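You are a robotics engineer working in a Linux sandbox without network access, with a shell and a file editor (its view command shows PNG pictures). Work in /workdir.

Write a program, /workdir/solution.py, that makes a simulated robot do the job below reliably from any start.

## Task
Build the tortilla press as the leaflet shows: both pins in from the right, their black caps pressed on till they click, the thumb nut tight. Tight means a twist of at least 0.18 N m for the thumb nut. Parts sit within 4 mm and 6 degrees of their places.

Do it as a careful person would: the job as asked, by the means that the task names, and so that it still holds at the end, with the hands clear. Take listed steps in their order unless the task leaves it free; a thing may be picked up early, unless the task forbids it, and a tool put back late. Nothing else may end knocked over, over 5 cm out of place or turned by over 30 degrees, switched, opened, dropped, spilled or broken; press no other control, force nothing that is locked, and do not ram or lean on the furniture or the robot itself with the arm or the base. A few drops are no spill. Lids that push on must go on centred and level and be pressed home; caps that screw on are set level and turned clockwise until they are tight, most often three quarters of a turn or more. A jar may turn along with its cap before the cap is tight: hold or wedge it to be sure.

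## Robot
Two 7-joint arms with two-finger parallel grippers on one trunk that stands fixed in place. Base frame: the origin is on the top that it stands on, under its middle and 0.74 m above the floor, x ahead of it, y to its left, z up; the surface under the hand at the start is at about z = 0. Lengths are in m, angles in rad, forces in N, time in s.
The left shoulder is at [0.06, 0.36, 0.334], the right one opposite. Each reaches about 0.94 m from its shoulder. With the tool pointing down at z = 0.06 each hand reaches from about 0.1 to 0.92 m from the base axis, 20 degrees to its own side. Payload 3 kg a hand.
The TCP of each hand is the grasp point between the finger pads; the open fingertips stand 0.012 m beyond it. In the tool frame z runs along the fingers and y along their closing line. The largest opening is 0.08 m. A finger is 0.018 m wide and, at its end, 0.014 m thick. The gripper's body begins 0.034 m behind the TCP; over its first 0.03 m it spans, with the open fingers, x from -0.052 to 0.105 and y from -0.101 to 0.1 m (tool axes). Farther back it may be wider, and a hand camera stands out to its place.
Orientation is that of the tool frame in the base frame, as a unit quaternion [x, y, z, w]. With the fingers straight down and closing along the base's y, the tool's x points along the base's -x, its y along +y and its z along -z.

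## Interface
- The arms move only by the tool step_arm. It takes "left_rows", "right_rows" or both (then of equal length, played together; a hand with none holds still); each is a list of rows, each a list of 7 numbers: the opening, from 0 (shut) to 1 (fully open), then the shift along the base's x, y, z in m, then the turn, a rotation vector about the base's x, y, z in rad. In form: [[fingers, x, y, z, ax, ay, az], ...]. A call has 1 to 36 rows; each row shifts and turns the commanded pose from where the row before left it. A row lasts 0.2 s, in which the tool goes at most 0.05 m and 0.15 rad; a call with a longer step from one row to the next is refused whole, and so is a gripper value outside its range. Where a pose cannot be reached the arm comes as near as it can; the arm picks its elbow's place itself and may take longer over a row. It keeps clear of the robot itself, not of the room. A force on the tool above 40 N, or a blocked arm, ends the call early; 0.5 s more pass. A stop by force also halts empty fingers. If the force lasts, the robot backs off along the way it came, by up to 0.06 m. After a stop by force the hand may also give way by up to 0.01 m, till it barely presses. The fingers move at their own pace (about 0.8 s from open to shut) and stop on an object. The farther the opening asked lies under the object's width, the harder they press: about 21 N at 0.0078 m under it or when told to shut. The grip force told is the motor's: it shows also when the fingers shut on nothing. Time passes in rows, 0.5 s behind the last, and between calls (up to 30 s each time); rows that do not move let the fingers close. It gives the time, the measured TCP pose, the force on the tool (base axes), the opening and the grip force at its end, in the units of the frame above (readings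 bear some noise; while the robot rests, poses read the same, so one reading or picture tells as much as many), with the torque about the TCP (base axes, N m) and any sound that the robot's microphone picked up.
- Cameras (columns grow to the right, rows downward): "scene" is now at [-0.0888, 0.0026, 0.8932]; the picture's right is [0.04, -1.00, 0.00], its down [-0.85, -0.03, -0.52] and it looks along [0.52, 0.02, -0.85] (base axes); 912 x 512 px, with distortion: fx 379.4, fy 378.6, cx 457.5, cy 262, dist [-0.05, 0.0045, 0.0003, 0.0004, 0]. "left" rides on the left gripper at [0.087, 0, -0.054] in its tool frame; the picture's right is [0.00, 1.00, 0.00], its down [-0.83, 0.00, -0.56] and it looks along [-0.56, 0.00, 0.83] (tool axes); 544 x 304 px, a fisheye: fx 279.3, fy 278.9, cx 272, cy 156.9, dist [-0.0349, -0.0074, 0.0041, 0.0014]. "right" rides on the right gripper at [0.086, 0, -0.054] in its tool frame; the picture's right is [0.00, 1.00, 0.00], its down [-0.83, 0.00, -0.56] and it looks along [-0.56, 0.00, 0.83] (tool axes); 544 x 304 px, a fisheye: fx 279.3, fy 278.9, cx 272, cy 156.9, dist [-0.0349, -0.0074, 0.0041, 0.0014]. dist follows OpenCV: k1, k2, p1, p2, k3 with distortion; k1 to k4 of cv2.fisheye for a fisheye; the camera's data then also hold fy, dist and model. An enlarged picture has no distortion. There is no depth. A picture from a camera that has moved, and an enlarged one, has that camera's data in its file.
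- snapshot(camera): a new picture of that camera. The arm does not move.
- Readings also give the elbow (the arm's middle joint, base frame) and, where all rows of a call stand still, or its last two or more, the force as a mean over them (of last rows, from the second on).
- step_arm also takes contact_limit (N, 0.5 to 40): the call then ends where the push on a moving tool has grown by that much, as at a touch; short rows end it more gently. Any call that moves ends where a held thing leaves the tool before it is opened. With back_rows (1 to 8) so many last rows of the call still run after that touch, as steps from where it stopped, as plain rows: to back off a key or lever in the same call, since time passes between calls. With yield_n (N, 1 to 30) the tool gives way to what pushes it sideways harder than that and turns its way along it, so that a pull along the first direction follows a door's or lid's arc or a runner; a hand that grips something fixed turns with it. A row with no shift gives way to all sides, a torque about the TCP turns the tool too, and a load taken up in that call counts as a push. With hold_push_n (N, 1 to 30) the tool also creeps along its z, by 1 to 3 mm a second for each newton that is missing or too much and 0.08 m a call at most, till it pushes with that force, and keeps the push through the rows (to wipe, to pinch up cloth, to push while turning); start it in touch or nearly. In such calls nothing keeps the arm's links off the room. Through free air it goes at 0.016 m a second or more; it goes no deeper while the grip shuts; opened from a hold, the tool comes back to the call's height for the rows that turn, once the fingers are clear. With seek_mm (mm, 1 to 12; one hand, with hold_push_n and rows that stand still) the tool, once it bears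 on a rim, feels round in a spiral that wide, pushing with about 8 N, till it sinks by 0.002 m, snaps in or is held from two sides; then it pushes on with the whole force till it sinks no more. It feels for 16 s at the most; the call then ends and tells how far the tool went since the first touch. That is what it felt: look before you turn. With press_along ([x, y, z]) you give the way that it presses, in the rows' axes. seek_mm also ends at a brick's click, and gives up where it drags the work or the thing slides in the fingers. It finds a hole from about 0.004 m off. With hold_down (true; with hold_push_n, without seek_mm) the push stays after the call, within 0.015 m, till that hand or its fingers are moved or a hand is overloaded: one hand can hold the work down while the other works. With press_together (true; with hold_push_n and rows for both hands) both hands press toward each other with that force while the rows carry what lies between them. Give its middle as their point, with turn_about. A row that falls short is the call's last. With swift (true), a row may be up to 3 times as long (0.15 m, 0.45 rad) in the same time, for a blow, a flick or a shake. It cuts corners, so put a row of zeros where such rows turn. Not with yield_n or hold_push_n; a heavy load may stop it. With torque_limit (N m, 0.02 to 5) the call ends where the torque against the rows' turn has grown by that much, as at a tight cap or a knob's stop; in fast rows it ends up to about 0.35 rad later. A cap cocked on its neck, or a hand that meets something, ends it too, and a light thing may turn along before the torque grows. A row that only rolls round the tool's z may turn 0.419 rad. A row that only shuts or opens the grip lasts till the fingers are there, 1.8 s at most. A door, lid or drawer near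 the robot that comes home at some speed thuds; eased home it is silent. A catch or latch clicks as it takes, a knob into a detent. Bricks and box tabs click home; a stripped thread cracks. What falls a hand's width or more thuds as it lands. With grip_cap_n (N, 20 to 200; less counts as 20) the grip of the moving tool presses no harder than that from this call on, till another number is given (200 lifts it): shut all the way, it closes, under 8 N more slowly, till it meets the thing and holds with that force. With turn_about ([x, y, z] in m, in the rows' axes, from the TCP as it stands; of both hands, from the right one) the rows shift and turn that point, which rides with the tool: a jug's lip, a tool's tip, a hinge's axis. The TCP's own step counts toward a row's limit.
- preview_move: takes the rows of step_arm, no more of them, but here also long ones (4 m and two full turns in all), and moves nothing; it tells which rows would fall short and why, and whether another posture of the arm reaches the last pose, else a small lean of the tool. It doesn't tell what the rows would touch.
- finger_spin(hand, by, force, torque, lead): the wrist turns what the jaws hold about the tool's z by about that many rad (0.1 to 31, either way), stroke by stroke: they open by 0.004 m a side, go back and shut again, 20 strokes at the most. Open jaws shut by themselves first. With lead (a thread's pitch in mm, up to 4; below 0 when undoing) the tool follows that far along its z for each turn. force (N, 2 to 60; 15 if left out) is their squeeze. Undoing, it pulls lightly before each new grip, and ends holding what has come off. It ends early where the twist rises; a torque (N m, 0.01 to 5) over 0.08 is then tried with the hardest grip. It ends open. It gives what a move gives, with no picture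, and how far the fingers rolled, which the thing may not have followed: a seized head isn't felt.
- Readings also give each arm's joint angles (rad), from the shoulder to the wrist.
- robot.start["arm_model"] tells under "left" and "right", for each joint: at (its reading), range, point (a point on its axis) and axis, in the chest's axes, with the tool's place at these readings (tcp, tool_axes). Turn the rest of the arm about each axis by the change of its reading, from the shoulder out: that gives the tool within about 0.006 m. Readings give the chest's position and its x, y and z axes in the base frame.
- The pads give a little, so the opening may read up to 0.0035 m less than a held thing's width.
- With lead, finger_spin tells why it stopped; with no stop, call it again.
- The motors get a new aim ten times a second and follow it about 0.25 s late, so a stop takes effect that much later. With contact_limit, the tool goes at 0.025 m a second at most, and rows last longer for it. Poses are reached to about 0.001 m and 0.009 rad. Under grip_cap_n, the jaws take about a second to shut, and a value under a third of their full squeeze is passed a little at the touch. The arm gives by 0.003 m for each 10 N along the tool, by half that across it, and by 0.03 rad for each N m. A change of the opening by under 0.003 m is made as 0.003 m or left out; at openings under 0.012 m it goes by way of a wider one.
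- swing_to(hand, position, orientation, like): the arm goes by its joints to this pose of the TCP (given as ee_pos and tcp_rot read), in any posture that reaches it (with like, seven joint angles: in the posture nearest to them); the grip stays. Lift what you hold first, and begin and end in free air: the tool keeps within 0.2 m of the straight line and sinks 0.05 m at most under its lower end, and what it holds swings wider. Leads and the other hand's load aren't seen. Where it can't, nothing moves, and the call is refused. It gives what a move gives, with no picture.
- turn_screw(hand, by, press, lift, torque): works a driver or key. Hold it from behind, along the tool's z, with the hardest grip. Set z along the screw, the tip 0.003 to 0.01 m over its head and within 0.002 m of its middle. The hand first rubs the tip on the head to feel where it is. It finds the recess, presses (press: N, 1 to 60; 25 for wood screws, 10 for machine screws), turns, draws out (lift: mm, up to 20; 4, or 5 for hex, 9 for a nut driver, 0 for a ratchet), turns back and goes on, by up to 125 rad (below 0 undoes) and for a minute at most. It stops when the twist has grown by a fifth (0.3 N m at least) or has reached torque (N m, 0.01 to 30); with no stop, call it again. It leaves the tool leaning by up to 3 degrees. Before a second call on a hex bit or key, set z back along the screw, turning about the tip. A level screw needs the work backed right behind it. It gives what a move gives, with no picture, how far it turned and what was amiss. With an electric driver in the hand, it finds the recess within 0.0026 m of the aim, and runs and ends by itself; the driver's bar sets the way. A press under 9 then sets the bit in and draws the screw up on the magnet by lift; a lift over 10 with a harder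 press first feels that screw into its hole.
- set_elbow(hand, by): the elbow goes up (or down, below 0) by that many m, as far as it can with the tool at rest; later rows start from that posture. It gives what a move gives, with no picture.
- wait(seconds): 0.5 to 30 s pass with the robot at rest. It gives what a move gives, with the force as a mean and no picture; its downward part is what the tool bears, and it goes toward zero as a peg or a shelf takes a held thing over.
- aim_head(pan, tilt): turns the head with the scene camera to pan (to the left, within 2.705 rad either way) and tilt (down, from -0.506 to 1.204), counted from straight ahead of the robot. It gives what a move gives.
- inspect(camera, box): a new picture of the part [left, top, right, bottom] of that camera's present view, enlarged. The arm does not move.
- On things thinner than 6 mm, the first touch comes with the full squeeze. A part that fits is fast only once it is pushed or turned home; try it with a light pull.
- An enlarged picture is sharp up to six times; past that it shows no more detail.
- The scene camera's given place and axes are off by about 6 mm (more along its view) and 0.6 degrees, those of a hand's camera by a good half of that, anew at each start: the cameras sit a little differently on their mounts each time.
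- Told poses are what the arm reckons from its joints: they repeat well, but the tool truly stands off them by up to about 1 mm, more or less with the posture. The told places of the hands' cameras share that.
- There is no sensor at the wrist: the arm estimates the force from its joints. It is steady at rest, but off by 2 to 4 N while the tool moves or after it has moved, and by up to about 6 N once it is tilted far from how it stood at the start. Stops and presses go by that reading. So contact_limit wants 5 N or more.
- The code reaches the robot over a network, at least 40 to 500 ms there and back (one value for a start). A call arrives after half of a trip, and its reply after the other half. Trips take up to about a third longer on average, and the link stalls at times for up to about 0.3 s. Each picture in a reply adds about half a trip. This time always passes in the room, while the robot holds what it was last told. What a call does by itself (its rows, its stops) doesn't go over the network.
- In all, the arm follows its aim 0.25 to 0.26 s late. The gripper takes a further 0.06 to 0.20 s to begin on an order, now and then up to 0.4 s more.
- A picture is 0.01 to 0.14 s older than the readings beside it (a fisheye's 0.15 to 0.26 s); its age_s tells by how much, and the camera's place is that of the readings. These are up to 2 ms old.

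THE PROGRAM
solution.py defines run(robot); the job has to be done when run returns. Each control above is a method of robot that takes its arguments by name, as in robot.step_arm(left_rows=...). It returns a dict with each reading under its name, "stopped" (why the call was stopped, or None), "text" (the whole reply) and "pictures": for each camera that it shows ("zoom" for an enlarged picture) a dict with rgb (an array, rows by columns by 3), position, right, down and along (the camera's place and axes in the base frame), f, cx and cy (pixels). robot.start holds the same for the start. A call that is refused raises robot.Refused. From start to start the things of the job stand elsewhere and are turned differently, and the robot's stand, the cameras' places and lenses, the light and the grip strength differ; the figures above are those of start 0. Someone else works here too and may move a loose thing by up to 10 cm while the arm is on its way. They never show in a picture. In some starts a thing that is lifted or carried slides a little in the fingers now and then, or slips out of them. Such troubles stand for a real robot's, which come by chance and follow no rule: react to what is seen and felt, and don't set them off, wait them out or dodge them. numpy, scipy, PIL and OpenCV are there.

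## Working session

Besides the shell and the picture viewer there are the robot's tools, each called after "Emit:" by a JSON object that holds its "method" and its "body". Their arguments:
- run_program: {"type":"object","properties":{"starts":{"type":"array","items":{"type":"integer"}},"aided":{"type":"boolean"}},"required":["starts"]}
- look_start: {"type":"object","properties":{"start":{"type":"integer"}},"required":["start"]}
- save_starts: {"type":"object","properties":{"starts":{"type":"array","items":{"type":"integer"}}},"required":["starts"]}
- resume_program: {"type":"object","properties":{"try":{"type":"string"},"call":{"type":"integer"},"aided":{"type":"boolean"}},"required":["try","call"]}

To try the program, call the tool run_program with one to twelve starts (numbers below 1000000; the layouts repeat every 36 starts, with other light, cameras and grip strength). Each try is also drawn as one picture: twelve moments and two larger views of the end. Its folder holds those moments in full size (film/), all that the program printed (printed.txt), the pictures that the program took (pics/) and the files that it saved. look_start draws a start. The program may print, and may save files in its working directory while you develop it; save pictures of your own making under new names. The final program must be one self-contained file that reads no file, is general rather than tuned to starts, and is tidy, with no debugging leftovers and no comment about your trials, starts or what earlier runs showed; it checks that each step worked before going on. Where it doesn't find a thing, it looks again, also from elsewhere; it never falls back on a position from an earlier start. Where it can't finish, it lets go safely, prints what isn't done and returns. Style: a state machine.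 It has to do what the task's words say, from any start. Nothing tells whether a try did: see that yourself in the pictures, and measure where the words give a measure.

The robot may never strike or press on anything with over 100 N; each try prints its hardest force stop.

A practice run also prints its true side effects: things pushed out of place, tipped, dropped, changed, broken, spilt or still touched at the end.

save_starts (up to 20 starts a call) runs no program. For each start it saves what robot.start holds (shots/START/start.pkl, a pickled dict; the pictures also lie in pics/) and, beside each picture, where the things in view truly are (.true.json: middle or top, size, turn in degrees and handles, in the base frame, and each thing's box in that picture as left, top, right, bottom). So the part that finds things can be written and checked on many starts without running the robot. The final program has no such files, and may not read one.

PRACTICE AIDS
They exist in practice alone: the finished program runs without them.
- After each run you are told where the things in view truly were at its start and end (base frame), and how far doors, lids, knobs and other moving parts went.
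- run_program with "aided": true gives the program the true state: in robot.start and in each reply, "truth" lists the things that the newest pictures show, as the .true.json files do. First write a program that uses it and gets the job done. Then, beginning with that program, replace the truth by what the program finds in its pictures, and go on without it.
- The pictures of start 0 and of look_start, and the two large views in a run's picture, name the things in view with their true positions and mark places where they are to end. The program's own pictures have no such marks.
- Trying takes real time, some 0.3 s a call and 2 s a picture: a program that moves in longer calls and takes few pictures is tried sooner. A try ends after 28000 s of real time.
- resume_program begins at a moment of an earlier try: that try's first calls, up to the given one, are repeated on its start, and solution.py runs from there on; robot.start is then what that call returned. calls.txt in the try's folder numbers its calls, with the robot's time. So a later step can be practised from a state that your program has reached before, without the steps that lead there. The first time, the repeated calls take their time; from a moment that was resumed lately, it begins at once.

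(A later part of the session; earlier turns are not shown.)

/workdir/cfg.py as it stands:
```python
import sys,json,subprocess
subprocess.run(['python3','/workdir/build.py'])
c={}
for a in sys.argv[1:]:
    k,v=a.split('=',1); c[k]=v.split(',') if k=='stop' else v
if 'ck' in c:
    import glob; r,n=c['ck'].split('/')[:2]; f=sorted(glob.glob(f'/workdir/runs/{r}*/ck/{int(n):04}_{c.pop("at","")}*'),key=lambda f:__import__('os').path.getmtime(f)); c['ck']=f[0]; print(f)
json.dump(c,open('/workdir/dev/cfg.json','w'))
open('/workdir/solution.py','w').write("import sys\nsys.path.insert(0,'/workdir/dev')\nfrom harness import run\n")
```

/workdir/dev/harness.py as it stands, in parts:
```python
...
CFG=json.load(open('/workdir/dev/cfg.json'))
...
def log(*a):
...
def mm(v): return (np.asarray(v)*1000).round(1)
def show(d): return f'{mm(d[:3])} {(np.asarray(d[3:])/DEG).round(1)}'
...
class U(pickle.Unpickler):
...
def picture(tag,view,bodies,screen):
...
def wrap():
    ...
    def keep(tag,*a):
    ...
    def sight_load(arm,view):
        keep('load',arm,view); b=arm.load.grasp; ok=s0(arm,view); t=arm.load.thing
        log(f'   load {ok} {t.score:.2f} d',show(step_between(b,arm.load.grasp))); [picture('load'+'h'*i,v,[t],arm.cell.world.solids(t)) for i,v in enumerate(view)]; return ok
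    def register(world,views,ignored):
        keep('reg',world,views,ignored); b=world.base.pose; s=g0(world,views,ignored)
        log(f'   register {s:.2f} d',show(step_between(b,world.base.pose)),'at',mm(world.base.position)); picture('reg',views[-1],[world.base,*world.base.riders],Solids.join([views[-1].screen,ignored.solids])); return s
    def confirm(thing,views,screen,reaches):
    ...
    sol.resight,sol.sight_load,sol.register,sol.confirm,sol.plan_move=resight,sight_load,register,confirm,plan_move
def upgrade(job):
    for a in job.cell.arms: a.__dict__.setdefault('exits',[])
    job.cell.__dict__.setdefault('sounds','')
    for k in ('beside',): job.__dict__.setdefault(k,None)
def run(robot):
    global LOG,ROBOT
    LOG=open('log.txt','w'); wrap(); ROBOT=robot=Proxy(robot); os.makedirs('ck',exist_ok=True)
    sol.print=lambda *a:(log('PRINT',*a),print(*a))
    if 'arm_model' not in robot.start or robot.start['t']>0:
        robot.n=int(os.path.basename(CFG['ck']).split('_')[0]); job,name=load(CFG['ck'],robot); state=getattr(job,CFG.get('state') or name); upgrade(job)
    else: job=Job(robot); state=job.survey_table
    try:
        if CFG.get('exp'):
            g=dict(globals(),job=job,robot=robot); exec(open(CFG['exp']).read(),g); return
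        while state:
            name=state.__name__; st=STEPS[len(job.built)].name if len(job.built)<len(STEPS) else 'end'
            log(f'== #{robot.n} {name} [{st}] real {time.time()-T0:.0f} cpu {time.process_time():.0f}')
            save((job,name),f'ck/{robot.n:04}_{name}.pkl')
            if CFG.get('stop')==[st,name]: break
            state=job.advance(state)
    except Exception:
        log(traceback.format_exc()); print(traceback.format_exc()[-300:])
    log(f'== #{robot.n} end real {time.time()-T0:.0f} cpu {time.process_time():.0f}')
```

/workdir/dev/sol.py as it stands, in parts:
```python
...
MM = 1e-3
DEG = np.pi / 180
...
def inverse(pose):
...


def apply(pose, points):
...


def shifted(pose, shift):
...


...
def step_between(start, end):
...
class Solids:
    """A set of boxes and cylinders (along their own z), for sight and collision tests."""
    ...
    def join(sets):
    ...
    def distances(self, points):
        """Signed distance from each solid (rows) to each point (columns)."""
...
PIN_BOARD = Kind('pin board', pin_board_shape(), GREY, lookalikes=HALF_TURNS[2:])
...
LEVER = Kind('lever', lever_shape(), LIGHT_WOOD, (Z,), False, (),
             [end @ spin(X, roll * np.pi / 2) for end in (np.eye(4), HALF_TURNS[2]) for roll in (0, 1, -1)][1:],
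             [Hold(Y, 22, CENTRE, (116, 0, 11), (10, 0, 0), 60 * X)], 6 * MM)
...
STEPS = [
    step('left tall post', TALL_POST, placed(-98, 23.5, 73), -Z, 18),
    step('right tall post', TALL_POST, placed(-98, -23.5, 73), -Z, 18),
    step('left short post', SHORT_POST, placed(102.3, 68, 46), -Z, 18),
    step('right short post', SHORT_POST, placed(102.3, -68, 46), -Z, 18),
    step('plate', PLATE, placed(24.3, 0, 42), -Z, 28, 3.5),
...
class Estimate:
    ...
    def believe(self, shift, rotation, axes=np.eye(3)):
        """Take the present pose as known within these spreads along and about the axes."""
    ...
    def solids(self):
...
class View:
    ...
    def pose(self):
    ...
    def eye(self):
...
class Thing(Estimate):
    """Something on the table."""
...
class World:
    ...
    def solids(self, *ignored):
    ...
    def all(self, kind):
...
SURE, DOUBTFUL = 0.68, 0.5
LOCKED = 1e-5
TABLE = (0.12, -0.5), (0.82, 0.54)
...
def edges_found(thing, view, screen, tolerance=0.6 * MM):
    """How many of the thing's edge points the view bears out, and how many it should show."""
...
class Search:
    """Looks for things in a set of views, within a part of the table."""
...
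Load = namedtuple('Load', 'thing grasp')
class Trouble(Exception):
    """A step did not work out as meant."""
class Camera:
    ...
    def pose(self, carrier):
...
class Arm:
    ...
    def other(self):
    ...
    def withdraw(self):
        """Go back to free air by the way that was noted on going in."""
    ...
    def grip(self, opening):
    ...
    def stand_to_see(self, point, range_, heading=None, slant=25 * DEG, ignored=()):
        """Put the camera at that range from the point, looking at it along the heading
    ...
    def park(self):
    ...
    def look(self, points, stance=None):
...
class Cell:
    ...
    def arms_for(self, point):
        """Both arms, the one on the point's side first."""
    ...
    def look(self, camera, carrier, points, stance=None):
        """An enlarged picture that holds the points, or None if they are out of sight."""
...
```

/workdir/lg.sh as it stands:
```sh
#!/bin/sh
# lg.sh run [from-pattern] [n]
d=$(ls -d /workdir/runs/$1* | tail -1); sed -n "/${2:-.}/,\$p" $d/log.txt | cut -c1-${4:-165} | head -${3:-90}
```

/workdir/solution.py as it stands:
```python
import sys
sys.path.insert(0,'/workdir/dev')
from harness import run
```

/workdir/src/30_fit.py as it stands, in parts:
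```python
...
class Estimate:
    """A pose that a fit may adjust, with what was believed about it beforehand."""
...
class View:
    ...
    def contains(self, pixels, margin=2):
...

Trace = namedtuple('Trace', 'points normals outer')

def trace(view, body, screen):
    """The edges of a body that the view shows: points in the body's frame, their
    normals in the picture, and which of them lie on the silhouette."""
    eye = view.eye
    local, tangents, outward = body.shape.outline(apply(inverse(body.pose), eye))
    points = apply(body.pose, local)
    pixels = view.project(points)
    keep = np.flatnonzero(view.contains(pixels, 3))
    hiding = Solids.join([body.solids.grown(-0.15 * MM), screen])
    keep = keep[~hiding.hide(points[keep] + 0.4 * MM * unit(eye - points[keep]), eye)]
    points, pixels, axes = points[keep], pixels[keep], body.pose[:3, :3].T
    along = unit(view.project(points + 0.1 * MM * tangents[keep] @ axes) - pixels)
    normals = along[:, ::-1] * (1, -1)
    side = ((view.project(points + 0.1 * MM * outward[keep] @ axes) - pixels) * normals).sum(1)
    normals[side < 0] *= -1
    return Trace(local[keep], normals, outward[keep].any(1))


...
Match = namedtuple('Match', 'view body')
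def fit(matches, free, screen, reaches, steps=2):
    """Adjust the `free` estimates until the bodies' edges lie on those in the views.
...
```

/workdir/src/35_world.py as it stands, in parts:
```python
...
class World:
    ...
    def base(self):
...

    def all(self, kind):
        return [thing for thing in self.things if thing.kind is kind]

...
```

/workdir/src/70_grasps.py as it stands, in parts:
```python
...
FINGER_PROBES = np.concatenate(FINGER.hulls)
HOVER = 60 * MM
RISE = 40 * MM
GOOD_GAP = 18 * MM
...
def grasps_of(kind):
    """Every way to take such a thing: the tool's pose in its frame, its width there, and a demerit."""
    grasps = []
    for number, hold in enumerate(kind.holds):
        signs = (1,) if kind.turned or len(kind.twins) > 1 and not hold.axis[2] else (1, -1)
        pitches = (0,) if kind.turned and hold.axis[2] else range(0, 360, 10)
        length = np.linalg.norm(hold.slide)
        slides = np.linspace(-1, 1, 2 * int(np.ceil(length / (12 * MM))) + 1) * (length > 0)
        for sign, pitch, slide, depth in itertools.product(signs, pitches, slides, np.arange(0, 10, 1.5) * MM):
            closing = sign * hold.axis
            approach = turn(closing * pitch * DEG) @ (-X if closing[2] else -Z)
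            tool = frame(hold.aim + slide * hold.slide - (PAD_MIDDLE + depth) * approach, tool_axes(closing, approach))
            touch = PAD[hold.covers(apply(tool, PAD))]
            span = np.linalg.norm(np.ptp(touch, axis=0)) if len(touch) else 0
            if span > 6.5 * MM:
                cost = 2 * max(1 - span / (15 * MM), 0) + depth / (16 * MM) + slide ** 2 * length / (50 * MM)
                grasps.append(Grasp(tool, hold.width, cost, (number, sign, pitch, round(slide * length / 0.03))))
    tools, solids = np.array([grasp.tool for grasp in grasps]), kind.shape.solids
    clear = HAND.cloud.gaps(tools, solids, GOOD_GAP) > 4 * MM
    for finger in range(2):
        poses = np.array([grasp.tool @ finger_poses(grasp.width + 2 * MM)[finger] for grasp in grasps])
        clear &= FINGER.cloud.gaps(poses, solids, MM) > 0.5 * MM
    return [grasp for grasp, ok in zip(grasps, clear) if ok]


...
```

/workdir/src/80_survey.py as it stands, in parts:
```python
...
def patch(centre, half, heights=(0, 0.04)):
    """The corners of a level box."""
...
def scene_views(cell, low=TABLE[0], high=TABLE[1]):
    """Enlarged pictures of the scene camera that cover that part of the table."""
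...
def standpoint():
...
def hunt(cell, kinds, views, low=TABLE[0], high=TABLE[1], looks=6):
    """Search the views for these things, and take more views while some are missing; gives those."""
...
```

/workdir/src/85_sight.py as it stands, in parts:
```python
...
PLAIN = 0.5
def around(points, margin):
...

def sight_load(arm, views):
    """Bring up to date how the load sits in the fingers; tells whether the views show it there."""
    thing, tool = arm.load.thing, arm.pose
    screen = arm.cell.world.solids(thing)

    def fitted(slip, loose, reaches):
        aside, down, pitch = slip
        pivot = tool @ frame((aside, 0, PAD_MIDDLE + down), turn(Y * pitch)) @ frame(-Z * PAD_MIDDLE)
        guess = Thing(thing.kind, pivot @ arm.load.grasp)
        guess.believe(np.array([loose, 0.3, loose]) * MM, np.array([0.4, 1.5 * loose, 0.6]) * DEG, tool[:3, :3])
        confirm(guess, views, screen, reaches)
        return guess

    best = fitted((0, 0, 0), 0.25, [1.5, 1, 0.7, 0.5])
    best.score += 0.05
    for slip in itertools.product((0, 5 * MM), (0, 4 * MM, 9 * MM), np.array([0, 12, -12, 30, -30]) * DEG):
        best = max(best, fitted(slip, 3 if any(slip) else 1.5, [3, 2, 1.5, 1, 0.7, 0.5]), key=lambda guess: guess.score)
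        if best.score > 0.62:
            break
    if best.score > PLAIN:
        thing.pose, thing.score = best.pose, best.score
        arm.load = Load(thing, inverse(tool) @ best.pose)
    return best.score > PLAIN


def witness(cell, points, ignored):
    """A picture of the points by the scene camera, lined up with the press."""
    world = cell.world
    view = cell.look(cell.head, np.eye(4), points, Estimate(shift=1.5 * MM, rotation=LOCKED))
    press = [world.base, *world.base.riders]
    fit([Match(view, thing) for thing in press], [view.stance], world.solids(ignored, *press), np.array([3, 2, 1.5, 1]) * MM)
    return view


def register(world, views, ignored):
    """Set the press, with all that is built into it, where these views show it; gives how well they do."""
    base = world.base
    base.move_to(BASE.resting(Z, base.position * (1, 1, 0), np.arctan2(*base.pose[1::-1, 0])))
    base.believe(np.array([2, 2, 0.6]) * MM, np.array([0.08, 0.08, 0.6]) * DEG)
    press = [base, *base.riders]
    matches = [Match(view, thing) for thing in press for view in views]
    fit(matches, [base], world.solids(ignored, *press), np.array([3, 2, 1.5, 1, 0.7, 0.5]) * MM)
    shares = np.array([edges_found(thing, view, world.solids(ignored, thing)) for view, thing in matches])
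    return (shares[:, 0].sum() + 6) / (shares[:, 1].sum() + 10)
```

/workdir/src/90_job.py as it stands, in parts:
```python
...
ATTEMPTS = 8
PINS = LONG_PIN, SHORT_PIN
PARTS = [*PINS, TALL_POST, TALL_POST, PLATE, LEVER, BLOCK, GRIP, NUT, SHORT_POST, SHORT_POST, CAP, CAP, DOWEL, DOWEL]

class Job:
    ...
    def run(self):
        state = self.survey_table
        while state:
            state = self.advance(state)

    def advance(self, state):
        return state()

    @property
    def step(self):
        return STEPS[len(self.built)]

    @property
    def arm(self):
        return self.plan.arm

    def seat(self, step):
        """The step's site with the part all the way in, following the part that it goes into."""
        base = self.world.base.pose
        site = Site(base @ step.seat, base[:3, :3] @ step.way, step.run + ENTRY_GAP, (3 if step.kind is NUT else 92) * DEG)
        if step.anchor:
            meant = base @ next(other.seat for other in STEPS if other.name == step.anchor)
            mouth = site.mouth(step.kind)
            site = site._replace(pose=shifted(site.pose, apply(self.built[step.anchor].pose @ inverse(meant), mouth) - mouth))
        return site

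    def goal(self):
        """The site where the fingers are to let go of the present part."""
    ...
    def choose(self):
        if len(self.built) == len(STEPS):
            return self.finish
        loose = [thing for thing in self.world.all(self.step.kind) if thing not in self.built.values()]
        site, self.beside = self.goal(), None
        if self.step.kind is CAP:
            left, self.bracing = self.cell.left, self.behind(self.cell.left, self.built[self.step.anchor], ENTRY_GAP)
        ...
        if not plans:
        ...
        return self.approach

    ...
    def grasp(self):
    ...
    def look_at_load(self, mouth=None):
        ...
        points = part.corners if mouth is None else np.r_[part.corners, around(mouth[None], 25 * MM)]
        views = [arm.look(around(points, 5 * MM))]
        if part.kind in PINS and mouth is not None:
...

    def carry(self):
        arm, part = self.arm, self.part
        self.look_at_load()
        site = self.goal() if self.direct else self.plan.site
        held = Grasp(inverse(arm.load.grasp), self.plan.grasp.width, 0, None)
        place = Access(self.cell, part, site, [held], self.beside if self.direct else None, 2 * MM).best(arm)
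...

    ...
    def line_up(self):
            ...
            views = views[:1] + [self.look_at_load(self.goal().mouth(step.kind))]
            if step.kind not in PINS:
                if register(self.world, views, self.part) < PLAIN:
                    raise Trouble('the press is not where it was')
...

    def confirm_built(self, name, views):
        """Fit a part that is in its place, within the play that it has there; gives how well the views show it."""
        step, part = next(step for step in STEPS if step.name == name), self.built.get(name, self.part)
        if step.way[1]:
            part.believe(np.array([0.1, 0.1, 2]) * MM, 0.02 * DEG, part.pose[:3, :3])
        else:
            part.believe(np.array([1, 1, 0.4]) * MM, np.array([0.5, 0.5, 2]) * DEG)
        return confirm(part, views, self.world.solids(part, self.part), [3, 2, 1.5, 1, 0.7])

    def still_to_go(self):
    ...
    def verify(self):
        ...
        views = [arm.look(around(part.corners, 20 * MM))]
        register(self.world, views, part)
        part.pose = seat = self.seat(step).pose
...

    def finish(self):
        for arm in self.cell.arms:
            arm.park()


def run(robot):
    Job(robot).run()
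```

View /workdir/v/a.png

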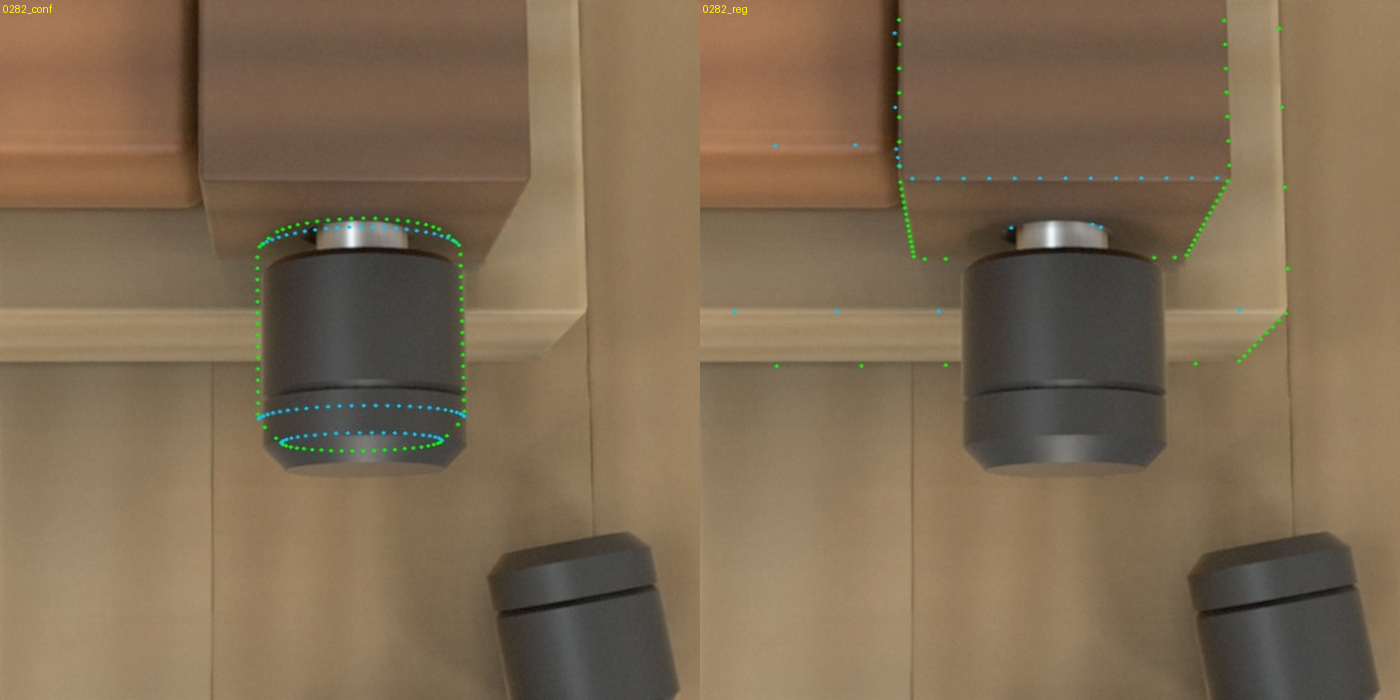

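```bash
cd /workdir; python3 - <<'E'
import re
p='src/90_job.py'; s=open(p).read()
s=s.replace('''    def advance(self, state):
        return state()
''','''    def advance(self, state):
        try:
            return state()
        except Trouble as trouble:
            print('Trouble:', trouble)
            self.troubles[len(self.built)] += 1
            if state == self.give_up:
                return None
            return self.give_up if self.troubles[len(self.built)] > ATTEMPTS else self.recover
''')
s=s.replace('''        if step.way[1]:
            part.believe(np.array([0.1, 0.1, 2]) * MM, 0.02 * DEG, part.pose[:3, :3])
        else:
            part.believe(np.array([1, 1, 0.4]) * MM, np.array([0.5, 0.5, 2]) * DEG)
        return confirm(part, views, self.world.solids(part, self.part), [3, 2, 1.5, 1, 0.7])
''','''        screen, way, fits = self.world.solids(part, self.part), self.seat(step).way, []
        for depth in np.array([0, -2, 2, -4]) * MM:
            guess = Thing(part.kind, shifted(part.pose, way * depth))
            if step.way[1]:
                guess.believe(np.array([0.1, 0.1, 1]) * MM, 0.02 * DEG, part.pose[:3, :3])
            else:
                guess.believe(np.array([1, 1, 0.4]) * MM, np.array([0.5, 0.5, 2]) * DEG)
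            guess.score = confirm(guess, views, screen, [3, 2, 1.5, 1, 0.7]) + 0.05 * (depth == 0)
            fits.append(guess)
            if guess.score > SURE:
                break
        best = max(fits, key=lambda guess: guess.score)
        part.pose = best.pose
        return best.score
''')
s=s.replace('''    def finish(self):
        for arm in self.cell.arms:
            arm.park()
''','''    def finish(self):
        for arm in self.cell.arms:
            arm.park()

    # -------- when something has gone wrong

    def recover(self):
        """Get the hands into free air, and go on from what they still hold."""
        for arm in self.cell.arms:
            if arm.load and arm.width < self.plan.grasp.width - 5 * MM:
                arm.load = None
            if self.plan and arm is self.arm and not arm.load and arm.opening == 0 and arm.width > 2 * MM:
                arm.grip(arm.width + 8 * MM)
            arm.withdraw()
        if not self.world.all(PIN_BOARD):
            return self.survey_table
        return self.carry if self.plan and self.arm.load else self.search

    def search(self):
        """Look for the present part afresh: round where it was last known, then all over the table."""
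        world, kind = self.world, self.step.kind
        lost = [self.part] if self.part in self.loose() else self.loose()
        self.part = None
        for thing in lost:
            world.things.remove(thing)
            if seek(self.cell, [kind], thing.position, 0.05):
                seek(self.cell, [kind], thing.position, 0.15)
        if not self.loose():
            for arm in self.cell.arms:
                arm.park()
            hunt(self.cell, [kind], scene_views(self.cell))
        return self.choose

    def give_up(self):
        print('Not done:', ', '.join(step.name for step in STEPS[len(self.built):]))
''')
s=s.replace('''        loose = [thing for thing in self.world.all(self.step.kind) if thing not in self.built.values()]
''','''        loose = self.loose()
''')
s=s.replace('''    def seat(self, step):
''','''    def loose(self):
        """The parts that would serve for the present step."""
        return [thing for thing in self.world.all(self.step.kind) if thing not in self.built.values()]

    def seat(self, step):
''')
open(p,'w').write(s)
p='src/80_survey.py'; s=open(p).read()
s+='''

def seek(cell, kinds, spot, reach):
    """Look afresh for things that were last known near the spot; gives those that aren't found."""
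    low, high = np.maximum(spot[:2] - reach, TABLE[0]), np.minimum(spot[:2] + reach, TABLE[1])
    spot = np.r_[(low + high) / 2, 0.02]
    half = (high - low) / 2 + 0.6 * max(kind.radius for kind in kinds)
    arm, views = cell.arms_for(spot)[0], []
    arm.other.park()
    for heading in (0, -100 * DEG * arm.side):
        arm.stand_to_see(spot, 0.2 + half.max(), heading, 25 * DEG)
        views.append(arm.look(patch(spot, half), standpoint()))
    arm.park()
    views.append(cell.look(cell.head, np.eye(4), patch(spot, half), cell.head_stance))
    return Search(cell.world, [view for view in views if view], low, high).find(kinds)
'''
open(p,'w').write(s)
p='dev/harness.py'; s=open(p).read()
s=s.replace("def upgrade(job):","""    f0=sol.Search.find
    def find(self,kinds):
        n=len(self.world.things); t=time.time(); m=f0(self,kinds)
        if len(kinds)<4: keep('find',self.world,self.views,self.low,self.high,kinds,n)
        log(f'   find {time.time()-t:.0f}s',' | '.join(f'{t.kind.name} {t.score:.2f} {(t.position*1000).round().astype(int)}' for t in self.world.things[n:]),'MISSING' if m else '',[k.name for k in m] or '')
        if len(kinds)<4 and kinds[0].holds: [picture(f'find{i}',v,self.world.things[n:],Solids()) for i,v in enumerate(self.views[-3:])]
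        return m
    sol.Search.find=find
def upgrade(job):""")
s=s.replace("            state=job.advance(state)\n","            state=job.advance(state)\n            if sum(job.troubles.values())>int(CFG.get('maxt',99)): break\n")
open(p,'w').write(s)
E
python3 cfg.py keep=1 ck=015/274 at=insert maxt=1
```

```text
['/workdir/runs/015_start2/ck/0274_insert.pkl']
```

Emit:
{"method": "resume_program", "body": {"try": "015_start2", "call": 274}}

```text
start 2: the program ran to its end; ended at 590 s after 84 calls; force stops 0; side effects: press lever is still touched; picture: runs/018_start2/film.png
truly, at the start (base frame, m): short post middle [0.64, -0.148, 0.029], turned -14.0 degrees; tall post middle [0.585, -0.211, 0.058], turned 92.0 degrees; short post middle [0.645, -0.318, 0.029], turned 10.0 degrees; tall post middle [0.583, -0.151, 0.058], turned 92.0 degrees; press plate middle [0.432, -0.268, 0.027], turned -174.0 degrees; dowel middle [0.333, 0.186, 0.024], turned 67.0 degrees; dowel middle [0.297, 0.357, 0.018], turned -55.0 degrees; pressure block middle [0.435, 0.254, 0.013], turned 90.0 degrees; press lever middle [0.5, 0.29, 0.038], turned -180.0 degrees; red grip middle [0.344, 0.266, 0.021], turned -25.0 degrees; long pin middle [0.62, 0.288, 0.022], turned 78.0 degrees; short pin middle [0.565, 0.256, 0.022], turned 87.0 degrees; thumb nut middle [0.314, 0.432, 0.009], turned -75.0 degrees; pin cap middle [0.645, -0.279, 0.015], turned 92.0 degrees; pin cap middle [0.608, -0.09, 0.009], turned 10.0 degrees; pin board middle [0.49, 0.284, 0.012], turned 90.0 degrees
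truly, at the end (base frame, m): short post middle [0.582, -0.044, 0.037], turned -90.0 degrees; tall post middle [0.382, 0.047, 0.064], turned 90.0 degrees; short post middle [0.582, 0.092, 0.037], turned 90.0 degrees; tall post middle [0.382, 0.0, 0.064], turned 90.0 degrees; press plate middle [0.505, 0.024, 0.053], turned 90.0 degrees; dowel middle [0.488, -0.014, 0.076], turned 22.0 degrees; dowel middle [0.489, 0.062, 0.076], turned -93.0 degrees; pressure block middle [0.489, 0.024, 0.081], turned 90.0 degrees; press lever middle [0.502, 0.289, 0.081], turned 180.0 degrees; red grip middle [0.344, 0.266, 0.021], turned -25.0 degrees; long pin middle [0.582, 0.023, 0.042], turned 90.0 degrees; short pin middle [0.565, 0.256, 0.022], turned 92.0 degrees; thumb nut middle [0.314, 0.432, 0.009], turned -75.0 degrees; pin cap middle [0.582, -0.068, 0.042], turned 180.0 degrees; pin cap middle [0.608, -0.09, 0.009], turned 10.0 degrees; pin board middle [0.49, 0.284, 0.012], turned 90.0 degrees
Trouble: the lever is not seen in the fingers
Trouble: the lever is not seen in the fingers
```

```bash
cd /workdir; ./lg.sh 018 "verify .cap" 200 | grep -v "^  #.*swing_to\|^  #.* wait" | cut -c1-150 | tail -n +1 | head -130
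```

```text
== #280 verify [cap of the long pin] real 13 cpu 1
   register 0.72 d [-0.   0.5 -0.3] [0.  0.1 0.1] at [480.1  23.4  -0.7]
   confirm cap 0.53 d [-0. -0. -0.] [ 0.  0. -0.]
   confirm cap 0.85 d [-0.  -0.3  0. ] [ 0. -0. -0.]
== #281 choose [left dowel] real 14 cpu 1
   plan dowel [333.6 186.6  23.9] 5s right 1.7 g 0.7 (0, 1, 350, 0) pick 0.3/10 place 0.7/10 
   plan dowel [297.9 358.7  18. ] 7s right 1.5 g 0.7 (0, 1, 10, 0) pick 0.4/10 place 0.4/10 
== #281 approach [left dowel] real 26 cpu 13
  #284 t476 r 1r [0. 0. 0.]  -> [ 579.1 -116.1   89.1] F[ 0.8 -1.5  0. ] w26.0 
   resight dowel True 0.79 d [ 0.2 -1.4  0.1] [-0.  0. -0.] at [298.1 357.4  18.1] [0. 0. 1.]
  #289 t484 r 7r [ -4.9  -2.5 -29.5]  -> [303.6 358.3  63.7] F[1.9 0.6 1.1] w26.0 
   resight dowel True 0.78 d [ 0.2 -0.1  0.1] [-0.  0.  0.] at [298.3 357.3  18.2] [0. 0. 1.]
== #290 grasp [left dowel] real 45 cpu 14
  #291 t487 r 4r [ -4.9  -1.2 -29.4] {'contact_limit': 8} -> [299.1 357.2  34.5] F[1.9 0.8 0.4] w26.0 
  #292 t488 r 1r [0. 0. 0.]  -> [299.1 357.2  34.5] F[1.8 0.8 0.4] w9.0 
  #293 t490 r 5r [ 0.  0. 44.]  -> [298.7 357.1  78.5] F[1.  0.  0.6] w9.0 
== #293 carry [left dowel] real 48 cpu 14
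   load True 0.94 d [ 0.  -0.6 -0.3] [0.1 0.4 0. ]
== #296 line_up [left dowel] real 52 cpu 14
   load True 0.91 d [-0.   0.1 -0.2] [-0.1  0.2 -0. ]
   register 0.76 d [ 1.3 -0.3  0.4] [-0.1  0.  -0.4] at [481.4  23.2  -0.3]
   confirm plate 0.69 d [-0.1  0.1  0.3] [ 0.1 -0.   0.1]
  #298 t497 r 8r [  1.3  -0.2 -39.6]  -> [490.6  61.3 111.3] F[ 1.1 -0.1  0.2] w9.0 
   load True 0.92 d [ 0.2 -0.3  0.1] [-0.   0.1 -0. ]
   register 0.79 d [-0.1 -0.1  0.2] [-0.  0.  0.] at [481.3  23.1  -0.1]
   confirm plate 0.74 d [-0.1 -0.   0.3] [-0.1  0.1 -0. ]
== #299 insert [left dowel] real 57 cpu 15
  #300 t500 r 7r [ -0.   -0.  -22.2] {'contact_limit': 8} -> [490.3  61.1  92.1] F[1.5 0.5 0.6] w9.0 STOP
      stopped in row 6 (right hand): touch
  #301 t501 r 1r [0. 0. 0.]  -> [490.2  61.1  92. ] F[1.5 0.6 0. ] w26.0 
  #302 t503 r 6r [ 8.9 -4.6 59.2]  -> [499.4  57.  151.9] F[1.6 0.3 0.5] w26.0 
== #302 verify [left dowel] real 61 cpu 15
   register 0.60 d [-0.  -0.   0.3] [ 0.1 -0.1 -0.2] at [481.2  23.    0.2]
   confirm dowel 0.85 d [ 0.8 -0.3  0.6] [-0.  0.  0.]
== #303 choose [right dowel] real 62 cpu 15
   plan dowel [333.6 186.6  23.9] 3s right 1.8 g 0.7 (0, 1, 0, 0) pick 1.0/0 place 0.0/0 
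== #303 approach [right dowel] real 65 cpu 18
  #304 t507 r 1r [0. 0. 0.]  -> [499.4  57.1 151.8] F[1.6 0.3 0.6] w26.0 
   resight dowel True 0.82 d [-1.4 -0.4  0.2] [ 0. -0.  0.] at [332.1 186.2  24.1] [-0. -0.  1.]
  #308 t515 r 7r [ -1.5  -0.4 -29.8]  -> [332.  186.1  71.1] F[1.3 0.6 0.2] w26.0 
   resight dowel True 0.82 d [ 0.1 -0.   0.2] [ 0. -0.  0.] at [332.3 186.2  24.2] [-0. -0.  1.]
== #309 grasp [right dowel] real 72 cpu 18
  #310 t518 r 4r [  0.1  -0.  -29.8] {'contact_limit': 8} -> [332.1 185.8  40.9] F[1.9 0.5 0.3] w26.0 
  #311 t519 r 1r [0. 0. 0.]  -> [332.1 185.8  41. ] F[1.9 0.6 0.5] w9.0 
  #312 t521 r 5r [ 0.  0. 44.]  -> [332.4 186.5  84.5] F[0.3 1.4 0. ] w9.0 
== #312 carry [right dowel] real 76 cpu 18
   load True 0.85 d [ 0.4  0.2 -1. ] [ 0.7  0.3 -0. ]
== #316 line_up [right dowel] real 81 cpu 19
   load True 0.94 d [ 0.3 -0.1  0.1] [0.1 0.2 0. ]
   register 0.66 d [-0.7  0.3  1.4] [-0.1  0.   0.6] at [480.6  23.4   1.6]
   confirm plate 0.73 d [ 0.2  0.5 -0.8] [-0.  -0.3 -0.6]
  #318 t528 r 8r [ -0.8   1.4 -39.3]  -> [488.5 -13.3 112.2] F[1.6 0.1 0.6] w9.0 
   load True 0.94 d [0.1 0.2 0.3] [ 0.  -0.2 -0. ]
   register 0.75 d [-0.2  0.   0.1] [ 0.   0.1 -0. ] at [480.4  23.4   1.7]
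   confirm plate 0.73 d [-0.1  0.2 -0.3] [-0.  -0.1  0. ]
== #319 insert [right dowel] real 85 cpu 19
  #320 t530 r 7r [ -0.1  -0.  -22.4] {'contact_limit': 8} -> [488.2 -13.5  93. ] F[1.  0.7 1.6] w9.0 STOP
      stopped in row 6 (right hand): touch
  #321 t532 r 1r [0. 0. 0.]  -> [488.2 -13.5  92.9] F[1.1 0.6 0.7] w26.0 
  #322 t534 r 7r [ 1.1  0.2 60. ]  -> [489.  -13.4 153. ] F[ 1.2 -0.3 -0.6] w26.0 
== #322 verify [right dowel] real 89 cpu 19
   register 0.68 d [-0.1  0.1 -1. ] [ 0.  -0.2  0. ] at [480.3  23.5   0.7]
   confirm dowel 0.77 d [-0.8  1.4  0.9] [-0.  0.  0.]
== #323 choose [pressure block] real 90 cpu 20
   plan block [436.  254.8  12.9] 1s left 1.5 g 0.5 (0, 1, 180, 0) pick 0.4/0 place 0.7/0 
== #323 approach [pressure block] real 92 cpu 21
  #326 t541 l 1r [0. 0. 0.]  -> [419.8 359.8 419.9] F[ 0.6 -1.7  1.5] w44.0 
   resight block True 0.92 d [0.2 0.1 0.2] [-0.  0. -0.] at [436.2 254.9  13.1] [0. 0. 1.]
  #330 t547 l 7r [  0.2   0.1 -29.8]  -> [436.2 254.6  54.2] F[ 0.5 -1.2  3. ] w44.0 
   resight block True 0.89 d [ 0.  -0.1  0.1] [-0.  0.  0.] at [436.2 254.7  13.2] [0. 0. 1.]
== #331 grasp [pressure block] real 99 cpu 21
  #332 t550 l 4r [  0.   -0.1 -29.9] {'contact_limit': 8} -> [435.9 254.7  24.1] F[ 0.8 -1.3  1.4] w44.0 
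  #333 t552 l 1r [0. 0. 0.]  -> [435.9 254.7  24.2] F[ 0.7 -1.2  1.6] w27.2 
  #334 t553 l 5r [ 0.  0. 44.]  -> [436.3 254.7  67.9] F[-0.3  0.  -0.6] w27.2 
== #334 carry [pressure block] real 103 cpu 21
   load True 0.69 d [-0.3  0.7 -0.2] [ 0.1 -0.3  0.3]
== #338 line_up [pressure block] real 108 cpu 22
   load True 0.64 d [-0.   0.1 -0.1] [ 0.  -0.1 -0.1]
   register 0.70 d [1.  2.3 0.6] [ 0.1  0.1 -0.1] at [481.3  25.7   1.2]
   confirm plate 0.83 d [ 0.2 -0.8 -0. ] [-0.1  0.5  0.1]
  #340 t561 l 8r [  1.7   1.4 -39.4]  -> [488.5  26.  114. ] F[-1.2 -0.3  0.4] w27.2 
   load True 0.62 d [-0.   0.1  0. ] [ 0.1 -0.   0. ]
   register 0.70 d [-0.1  0.1 -0. ] [-0.  0.  0.] at [481.2  25.8   1.2]
   confirm plate 0.82 d [-0.  -0.8  0.3] [ 0.2 -0.3 -0.2]
  #342 t563 l 7r [-0.4 -0.8  0.1]  -> [488.8  24.8 113.9] F[-1.3 -0.3  0.2] w27.2 
   load True 0.62 d [ 0.1 -0.   0.1] [-0.1 -0.  -0.4]
   register 0.73 d [-0.   0.2  0. ] [-0. -0. -0.] at [481.2  26.    1.2]
   confirm plate 0.81 d [ 0.  -0.1 -0. ] [-0.1  0.   0. ]
== #343 insert [pressure block] real 116 cpu 24
  #344 t567 l 7r [ -0.1   0.  -22.5] {'contact_limit': 8} -> [489.1  24.9  92.2] F[-1.5 -0.7  6.4] w27.2 
  #345 t568 l 1r [0. 0. 0.]  -> [488.5  25.7  91.2] F[-0.5 -2.   3.1] w44.2 
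  #346 t570 l 7r [ 0.  -0.6 60. ]  -> [488.6  24.  151.5] F[-0.7 -1.9  0.3] w44.2 
== #346 verify [pressure block] real 121 cpu 24
   register 0.59 d [-0.2 -0.2  0.1] [0.  0.1 0.1] at [481.   25.8   1.3]
   confirm block 0.70 d [ 0.3  0.  -0.1] [-0.  -0.2 -0. ]
== #347 choose [lever] real 122 cpu 24
   plan lever [501.2 290.3  16.9] 3s left 0.8 g 0.0 (0, -1, 0, 0) pick 0.5/0 place 0.2/0 
== #347 approach [lever] real 125 cpu 27
  #348 t575 l 1r [0. 0. 0.]  -> [488.6  24.  151.4] F[-0.7 -1.9  0.3] w38.2 
   resight lever True 0.91 d [0.4 0.3 0.1] [-0.  0.  0.] at [501.6 290.6  17. ] [0. 0. 1.]
  #352 t582 l 7r [  0.4   0.3 -29.9]  -> [501.4 312.8  50.7] F[ 1.1 -1.7  1.6] w38.2 
   resight lever True 0.84 d [-0.1  0.1  0.3] [ 0.  -0.   0.1] at [501.4 290.7  17.3] [-0.  0.  1.]
== #353 grasp [lever] real 133 cpu 28
  #354 t586 l 4r [ -0.2   0.1 -29.7] {'contact_limit': 8} -> [501.  312.6  20.8] F[ 1.2 -1.6  1.8] w38.2 
  #355 t587 l 1r [0. 0. 0.]  -> [501.1 312.6  20.9] F[ 1.3 -1.7  1.8] w21.7 
  #356 t588 l 5r [ 0.  0. 44.]  -> [502.  312.8  64.6] F[ 0.1 -1.  -1.4] w21.7 
== #356 carry [lever] real 138 cpu 28
   load False 0.84 d [0. 0. 0.] [0. 0. 0.]
PRINT Trouble: the lever is not seen in the fingers
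== #357 recover [lever] real 140 cpu 29
== #357 carry [lever] real 140 cpu 29
   load False 0.84 d [0. 0. 0.] [0. 0. 0.]
PRINT Trouble: the lever is not seen in the fingers
== #358 end real 142 cpu 30
```

```bash
cd /workdir; python3 ov.py 018 3 520 357_load 337_load 347_conf
```

```text
(1560, 520) [(544, 544), (544, 544)]
```

View /workdir/v/a.png

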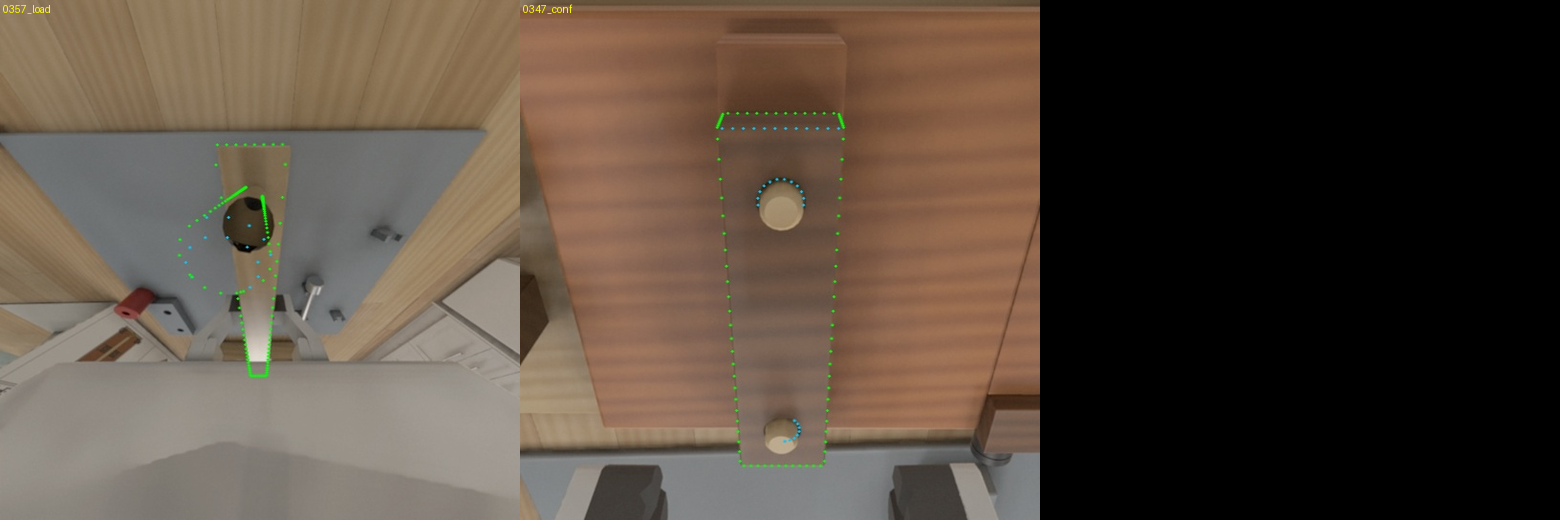

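```bash
cd /workdir; python3 - <<'E'
p='src/70_grasps.py'; s=open(p).read()
s=s.replace('''                cost = 2 * max(1 - span / (15 * MM), 0) + depth / (16 * MM) + slide ** 2 * length / (50 * MM)
''','''                crowding = max(1 - kind.shape.solids.distances(apply(tool, [LENS])).min() / (30 * MM), 0)
                cost = 2 * max(1 - span / (15 * MM), 0) + depth / (16 * MM) + slide ** 2 * length / (50 * MM)
                cost += 3 * crowding
''')
s=s.replace("HOVER = 60 * MM\n","LENS = 0.087, 0, -0.054\nHOVER = 60 * MM\n")
open(p,'w').write(s)
p='src/30_fit.py'; s=open(p).read()
s=s.replace("keep = np.flatnonzero(view.contains(pixels, 3))","keep = np.flatnonzero(view.contains(pixels, 3) & (np.linalg.norm(points - eye, axis=1) > NEAREST))")
s=s.replace("Trace = namedtuple(","NEAREST = 30 * MM\nTrace = namedtuple(")
open(p,'w').write(s)
p='src/85_sight.py'; s=open(p).read()
a=s.index('def witness'); b=s.index('def register')
s=s[:a]+s[b:]+'''

def witness(cell, part):
    """A picture of a part and the press by the scene camera, lined up with the press."""
    world = cell.world
    view = cell.look(cell.head, np.eye(4), around(part.corners, 40 * MM), Estimate(shift=2 * MM, rotation=LOCKED))
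    matches = [Match(view, thing) for thing in world.press]
    fit(matches, [view.stance], world.solids(*world.press), np.array([4, 3, 2, 1.5, 1]) * MM)
    return view


def cross_check(arm, views):
    """Fit a long load, whose end the hand's camera doesn't see, together with the press;
    a picture by the scene camera links the two."""
    world, load, tool = arm.cell.world, arm.load.thing, arm.pose
    head = witness(arm.cell, load)
    load.believe(np.array([1, 0.2, 0.3]) * MM, np.array([0.2, 0.3, 0.3]) * DEG, tool[:3, :3])
    matches = [Match(view, thing) for view in (*views, head) for thing in world.press]
    fit(matches + [Match(views[-1], load), Match(head, load)], [world.base, head.stance, load],
        world.solids(load, *world.press), np.array([3, 2, 1.5, 1, 0.7]) * MM)
    arm.load = Load(load, inverse(tool) @ load.pose)
    return head
'''
s=s.replace('''    press = [base, *base.riders]
    matches = [Match(view, thing) for thing in press for view in views]
    fit(matches, [base], world.solids(ignored, *press), np.array([3, 2, 1.5, 1, 0.7, 0.5]) * MM)
    shares = np.array([edges_found(thing, view, world.solids(ignored, thing)) for view, thing in matches])
''','''    matches = [Match(view, thing) for thing in world.press for view in views]
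    fit(matches, [base], world.solids(*world.press), np.array([3, 2, 1.5, 1, 0.7, 0.5]) * MM)
    shares = np.array([edges_found(thing, view, world.solids(thing)) for view, thing in matches])
''').replace('def register(world, views, ignored):','def register(world, views):')
s=s.replace('def sight_load(arm, views):','def sight_load(arm, view):').replace("confirm(guess, views, screen, reaches)\n        return guess","confirm(guess, [view], screen, reaches)\n        return guess").replace("tells whether the views show it there","tells whether the view shows it there")
open(p,'w').write(s)
p='src/35_world.py'; s=open(p).read()
s=s.replace('''    def all(self, kind):''','''    @property
    def press(self):
        return [self.base, *self.base.riders]

    def all(self, kind):''')
open(p,'w').write(s)
p='src/90_job.py'; s=open(p).read()
a=s.index("        views = [arm.look(around(points, 5 * MM))]"); b=s.index("    def carry")
s=s[:a]+'''        view = arm.look(around(points, 5 * MM))
        if not sight_load(arm, view):
            raise Trouble(f'the {self.step.name} is not seen in the fingers')
        return view

'''+s[b:]
a=s.index("            if step.kind not in PINS:\n                if register"); b=s.index("            site = self.goal()\n            tool = site.entry")
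s=s[:a]+'''            if register(self.world, views) < PLAIN:
                raise Trouble('the press is not where it was')
            if step.kind in LONG:
                cross_check(arm, views)
            elif step.anchor:
                self.confirm_built(step.anchor, views)
            views[-1].screen = Solids.join([views[-1].screen, self.part.solids])
'''+s[b:]
s=s.replace("register(self.world, views, part)","register(self.world, views)").replace("PARTS = [*PINS","LONG = *PINS, LEVER\nPARTS = [*PINS")
s=s.replace("screen, way, fits = self.world.solids(part, self.part), self.seat(step).way, []","screen, way, fits = self.world.solids(part), self.seat(step).way, []")
open(p,'w').write(s)
p='dev/harness.py'; s=open(p).read()
s=s.replace("""[picture('load'+'h'*i,v,[t],arm.cell.world.solids(t)) for i,v in enumerate(view)]; return ok""","""picture('load',view,[t],arm.cell.world.solids(t)); return ok""")
s=s.replace("def register(world,views,ignored):","def register(world,views):").replace("keep('reg',world,views,ignored); b=world.base.pose; s=g0(world,views,ignored)","keep('reg',world,views); b=world.base.pose; s=g0(world,views)").replace("Solids.join([views[-1].screen,ignored.solids])","Solids.join([views[-1].screen,world.solids(*world.press)])")
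s=s.replace("    f0=sol.Search.find\n","""    x0=sol.cross_check
    def cross_check(arm,views):
        w=arm.cell.world; b=w.base.pose; g=arm.load.grasp; keep('cross',arm,views); h=x0(arm,views)
        log('   cross base',show(step_between(b,w.base.pose)),'load',show(step_between(g,arm.load.grasp)),'head',mm(h.stance.position),'edges %.0f/%.0f'%edges_found(arm.load.thing,h,w.solids(arm.load.thing)))
        picture('cross',h,[*w.press,arm.load.thing],h.screen); return h
    sol.cross_check=cross_check
    f0=sol.Search.find
""")
open(p,'w').write(s)
E
python3 cfg.py keep=1 ck=018/347 at=choose maxt=1 "stop=short pin,choose"
```

```text
['/workdir/runs/018_start2/ck/0347_choose.pkl']
```

Emit:
{"method": "resume_program", "body": {"try": "018_start2", "call": 347}}

```text
start 2: the program ran to its end; ended at 604 s after 22 calls; force stops 0; side effects: none; picture: runs/019_start2/film.png
truly, at the start (base frame, m): short post middle [0.64, -0.148, 0.029], turned -14.0 degrees; tall post middle [0.585, -0.211, 0.058], turned 92.0 degrees; short post middle [0.645, -0.318, 0.029], turned 10.0 degrees; tall post middle [0.583, -0.151, 0.058], turned 92.0 degrees; press plate middle [0.432, -0.268, 0.027], turned -174.0 degrees; dowel middle [0.333, 0.186, 0.024], turned 67.0 degrees; dowel middle [0.297, 0.357, 0.018], turned -55.0 degrees; pressure block middle [0.435, 0.254, 0.013], turned 90.0 degrees; press lever middle [0.5, 0.29, 0.038], turned -180.0 degrees; red grip middle [0.344, 0.266, 0.021], turned -25.0 degrees; long pin middle [0.62, 0.288, 0.022], turned 78.0 degrees; short pin middle [0.565, 0.256, 0.022], turned 87.0 degrees; thumb nut middle [0.314, 0.432, 0.009], turned -75.0 degrees; pin cap middle [0.645, -0.279, 0.015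], turned 92.0 degrees; pin cap middle [0.608, -0.09, 0.009], turned 10.0 degrees; pin board middle [0.49, 0.284, 0.012], turned 90.0 degrees
truly, at the end (base frame, m): short post middle [0.582, -0.044, 0.037], turned -90.0 degrees; tall post middle [0.382, 0.047, 0.064], turned 90.0 degrees; short post middle [0.582, 0.092, 0.037], turned 90.0 degrees; tall post middle [0.382, 0.0, 0.064], turned 90.0 degrees; press plate middle [0.505, 0.024, 0.053], turned 90.0 degrees; dowel middle [0.488, -0.014, 0.076], turned 22.0 degrees; dowel middle [0.489, 0.062, 0.076], turned -93.0 degrees; pressure block middle [0.489, 0.024, 0.081], turned 90.0 degrees; press lever middle [0.485, 0.025, 0.12], turned 90.0 degrees; red grip middle [0.344, 0.266, 0.021], turned -25.0 degrees; long pin middle [0.582, 0.023, 0.042], turned 92.0 degrees; short pin middle [0.565, 0.256, 0.022], turned 92.0 degrees; thumb nut middle [0.314, 0.432, 0.009], turned -75.0 degrees; pin cap middle [0.582, -0.068, 0.042], turned 180.0 degrees; pin cap middle [0.608, -0.09, 0.009], turned 10.0 degrees; press base middle [0.48, 0.024, 0.016], turned 90.0 degrees
```

```bash
cd /workdir; ./lg.sh 019 . 200 | grep -v "^  #.*swing_to\|^  #.* wait" | cut -c1-150; ls runs/019_start2/ov
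```

```text
== #347 choose [lever] real 76 cpu 1
   plan lever [501.2 290.3  16.9] 2s left 0.9 g 0.0 (0, 1, 0, 0) pick 0.6/0 place 0.2/0 
== #347 approach [lever] real 79 cpu 3
  #348 t574 l 1r [0. 0. 0.]  -> [488.2  24.6 151.3] F[-0.7 -1.8  1. ] w38.2 
   resight lever True 0.90 d [ 0.  -0.1  0.1] [ 0.  -0.   0.1] at [501.2 290.1  17. ] [-0. -0.  1.]
  #352 t583 l 7r [ -0.   -0.1 -29.9]  -> [501.1 312.3  50.3] F[-0.7 -0.2  2.6] w38.2 
   resight lever True 0.91 d [ 0.1 -0.3  0.3] [ 0. -0.  0.] at [501.4 289.8  17.2] [-0. -0.  1.]
== #353 grasp [lever] real 86 cpu 4
  #354 t586 l 4r [  0.1  -0.3 -29.7] {'contact_limit': 8} -> [501.3 312.1  20.6] F[ 0.7 -0.6  2.2] w38.2 
  #355 t587 l 1r [0. 0. 0.]  -> [501.3 312.2  20.7] F[ 0.4 -0.3  1.3] w21.7 
  #356 t589 l 5r [ 0.  0. 44.]  -> [501.2 312.1  65.1] F[-0.1 -0.7 -1.4] w21.7 
== #356 carry [lever] real 91 cpu 4
   load True 0.95 d [ 0.  -1.1 -0.2] [-0.3  0.1  0.3]
== #360 line_up [lever] real 96 cpu 5
   load True 0.92 d [-0.2  1.6 -0.4] [ 0.4 -0.2  0.2]
   register 0.61 d [ 0.8 -0.8 -1.2] [-0.2 -0.1 -0.2] at [481.8  24.9   0. ]
   cross base [ 0.1 -0.1 -0.1] [-0.1  0.  -0.1] load [-0.  0.  0.] [ 0.  0. -0.] head [0. 0. 0.] edges 0/0
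  #363 t597 l 8r [  0.6  -2.1 -41.8]  -> [510.2  24.6 132. ] F[-0.5 -0.1 -0.3] w21.7 
   load True 1.00 d [-0.  -0.   0.1] [-0.  -0.1 -0.1]
   register 0.62 d [-0.4 -0.3  0.5] [-0.1  0.2  0.1] at [481.5  24.5   0.4]
   cross base [-0.1  0.   0.1] [-0.  0. -0.] load [-0.  -0.   0.1] [-0.  0. -0.] head [0. 0. 0.] edges 0/0
== #365 insert [lever] real 103 cpu 6
  #366 t601 l 9r [ -0.2  -0.2 -30.2] {'contact_limit': 8} -> [510.1  25.1 102.1] F[ 0.4 -0.5  2.8] w21.7 
  #367 t602 l 1r [0. 0. 0.]  -> [510.1  25.1 102. ] F[ 0.  -0.6  1.3] w37.7 
  #368 t604 l 7r [ 0.3 -0.  60. ]  -> [510.6  24.9 161.2] F[ 0.4 -0.6 -0.5] w37.7 
== #368 verify [lever] real 110 cpu 6
   register 0.62 d [ 0.2  0.2 -0.5] [ 0.  -0.1 -0.1] at [481.7  24.7  -0. ]
   confirm lever 0.80 d [-0.9  0.4  0.3] [-0.   0.2  0.5]
== #369 choose [short pin] real 111 cpu 7
== #369 end real 111 cpu 7
0351_see.jpg
0353_see.jpg
0357_load.jpg
0361_load.jpg
0361_reg.jpg
0362_cross.jpg
0364_load.jpg
0364_reg.jpg
0365_cross.jpg
0369_conf.jpg
0369_reg.jpg
```

```bash
cd /workdir; python3 ov.py 019 3 520 364_load 365_cross 369_conf
```

```text
(1560, 520) [(544, 544), (912, 514), (544, 544)]
```

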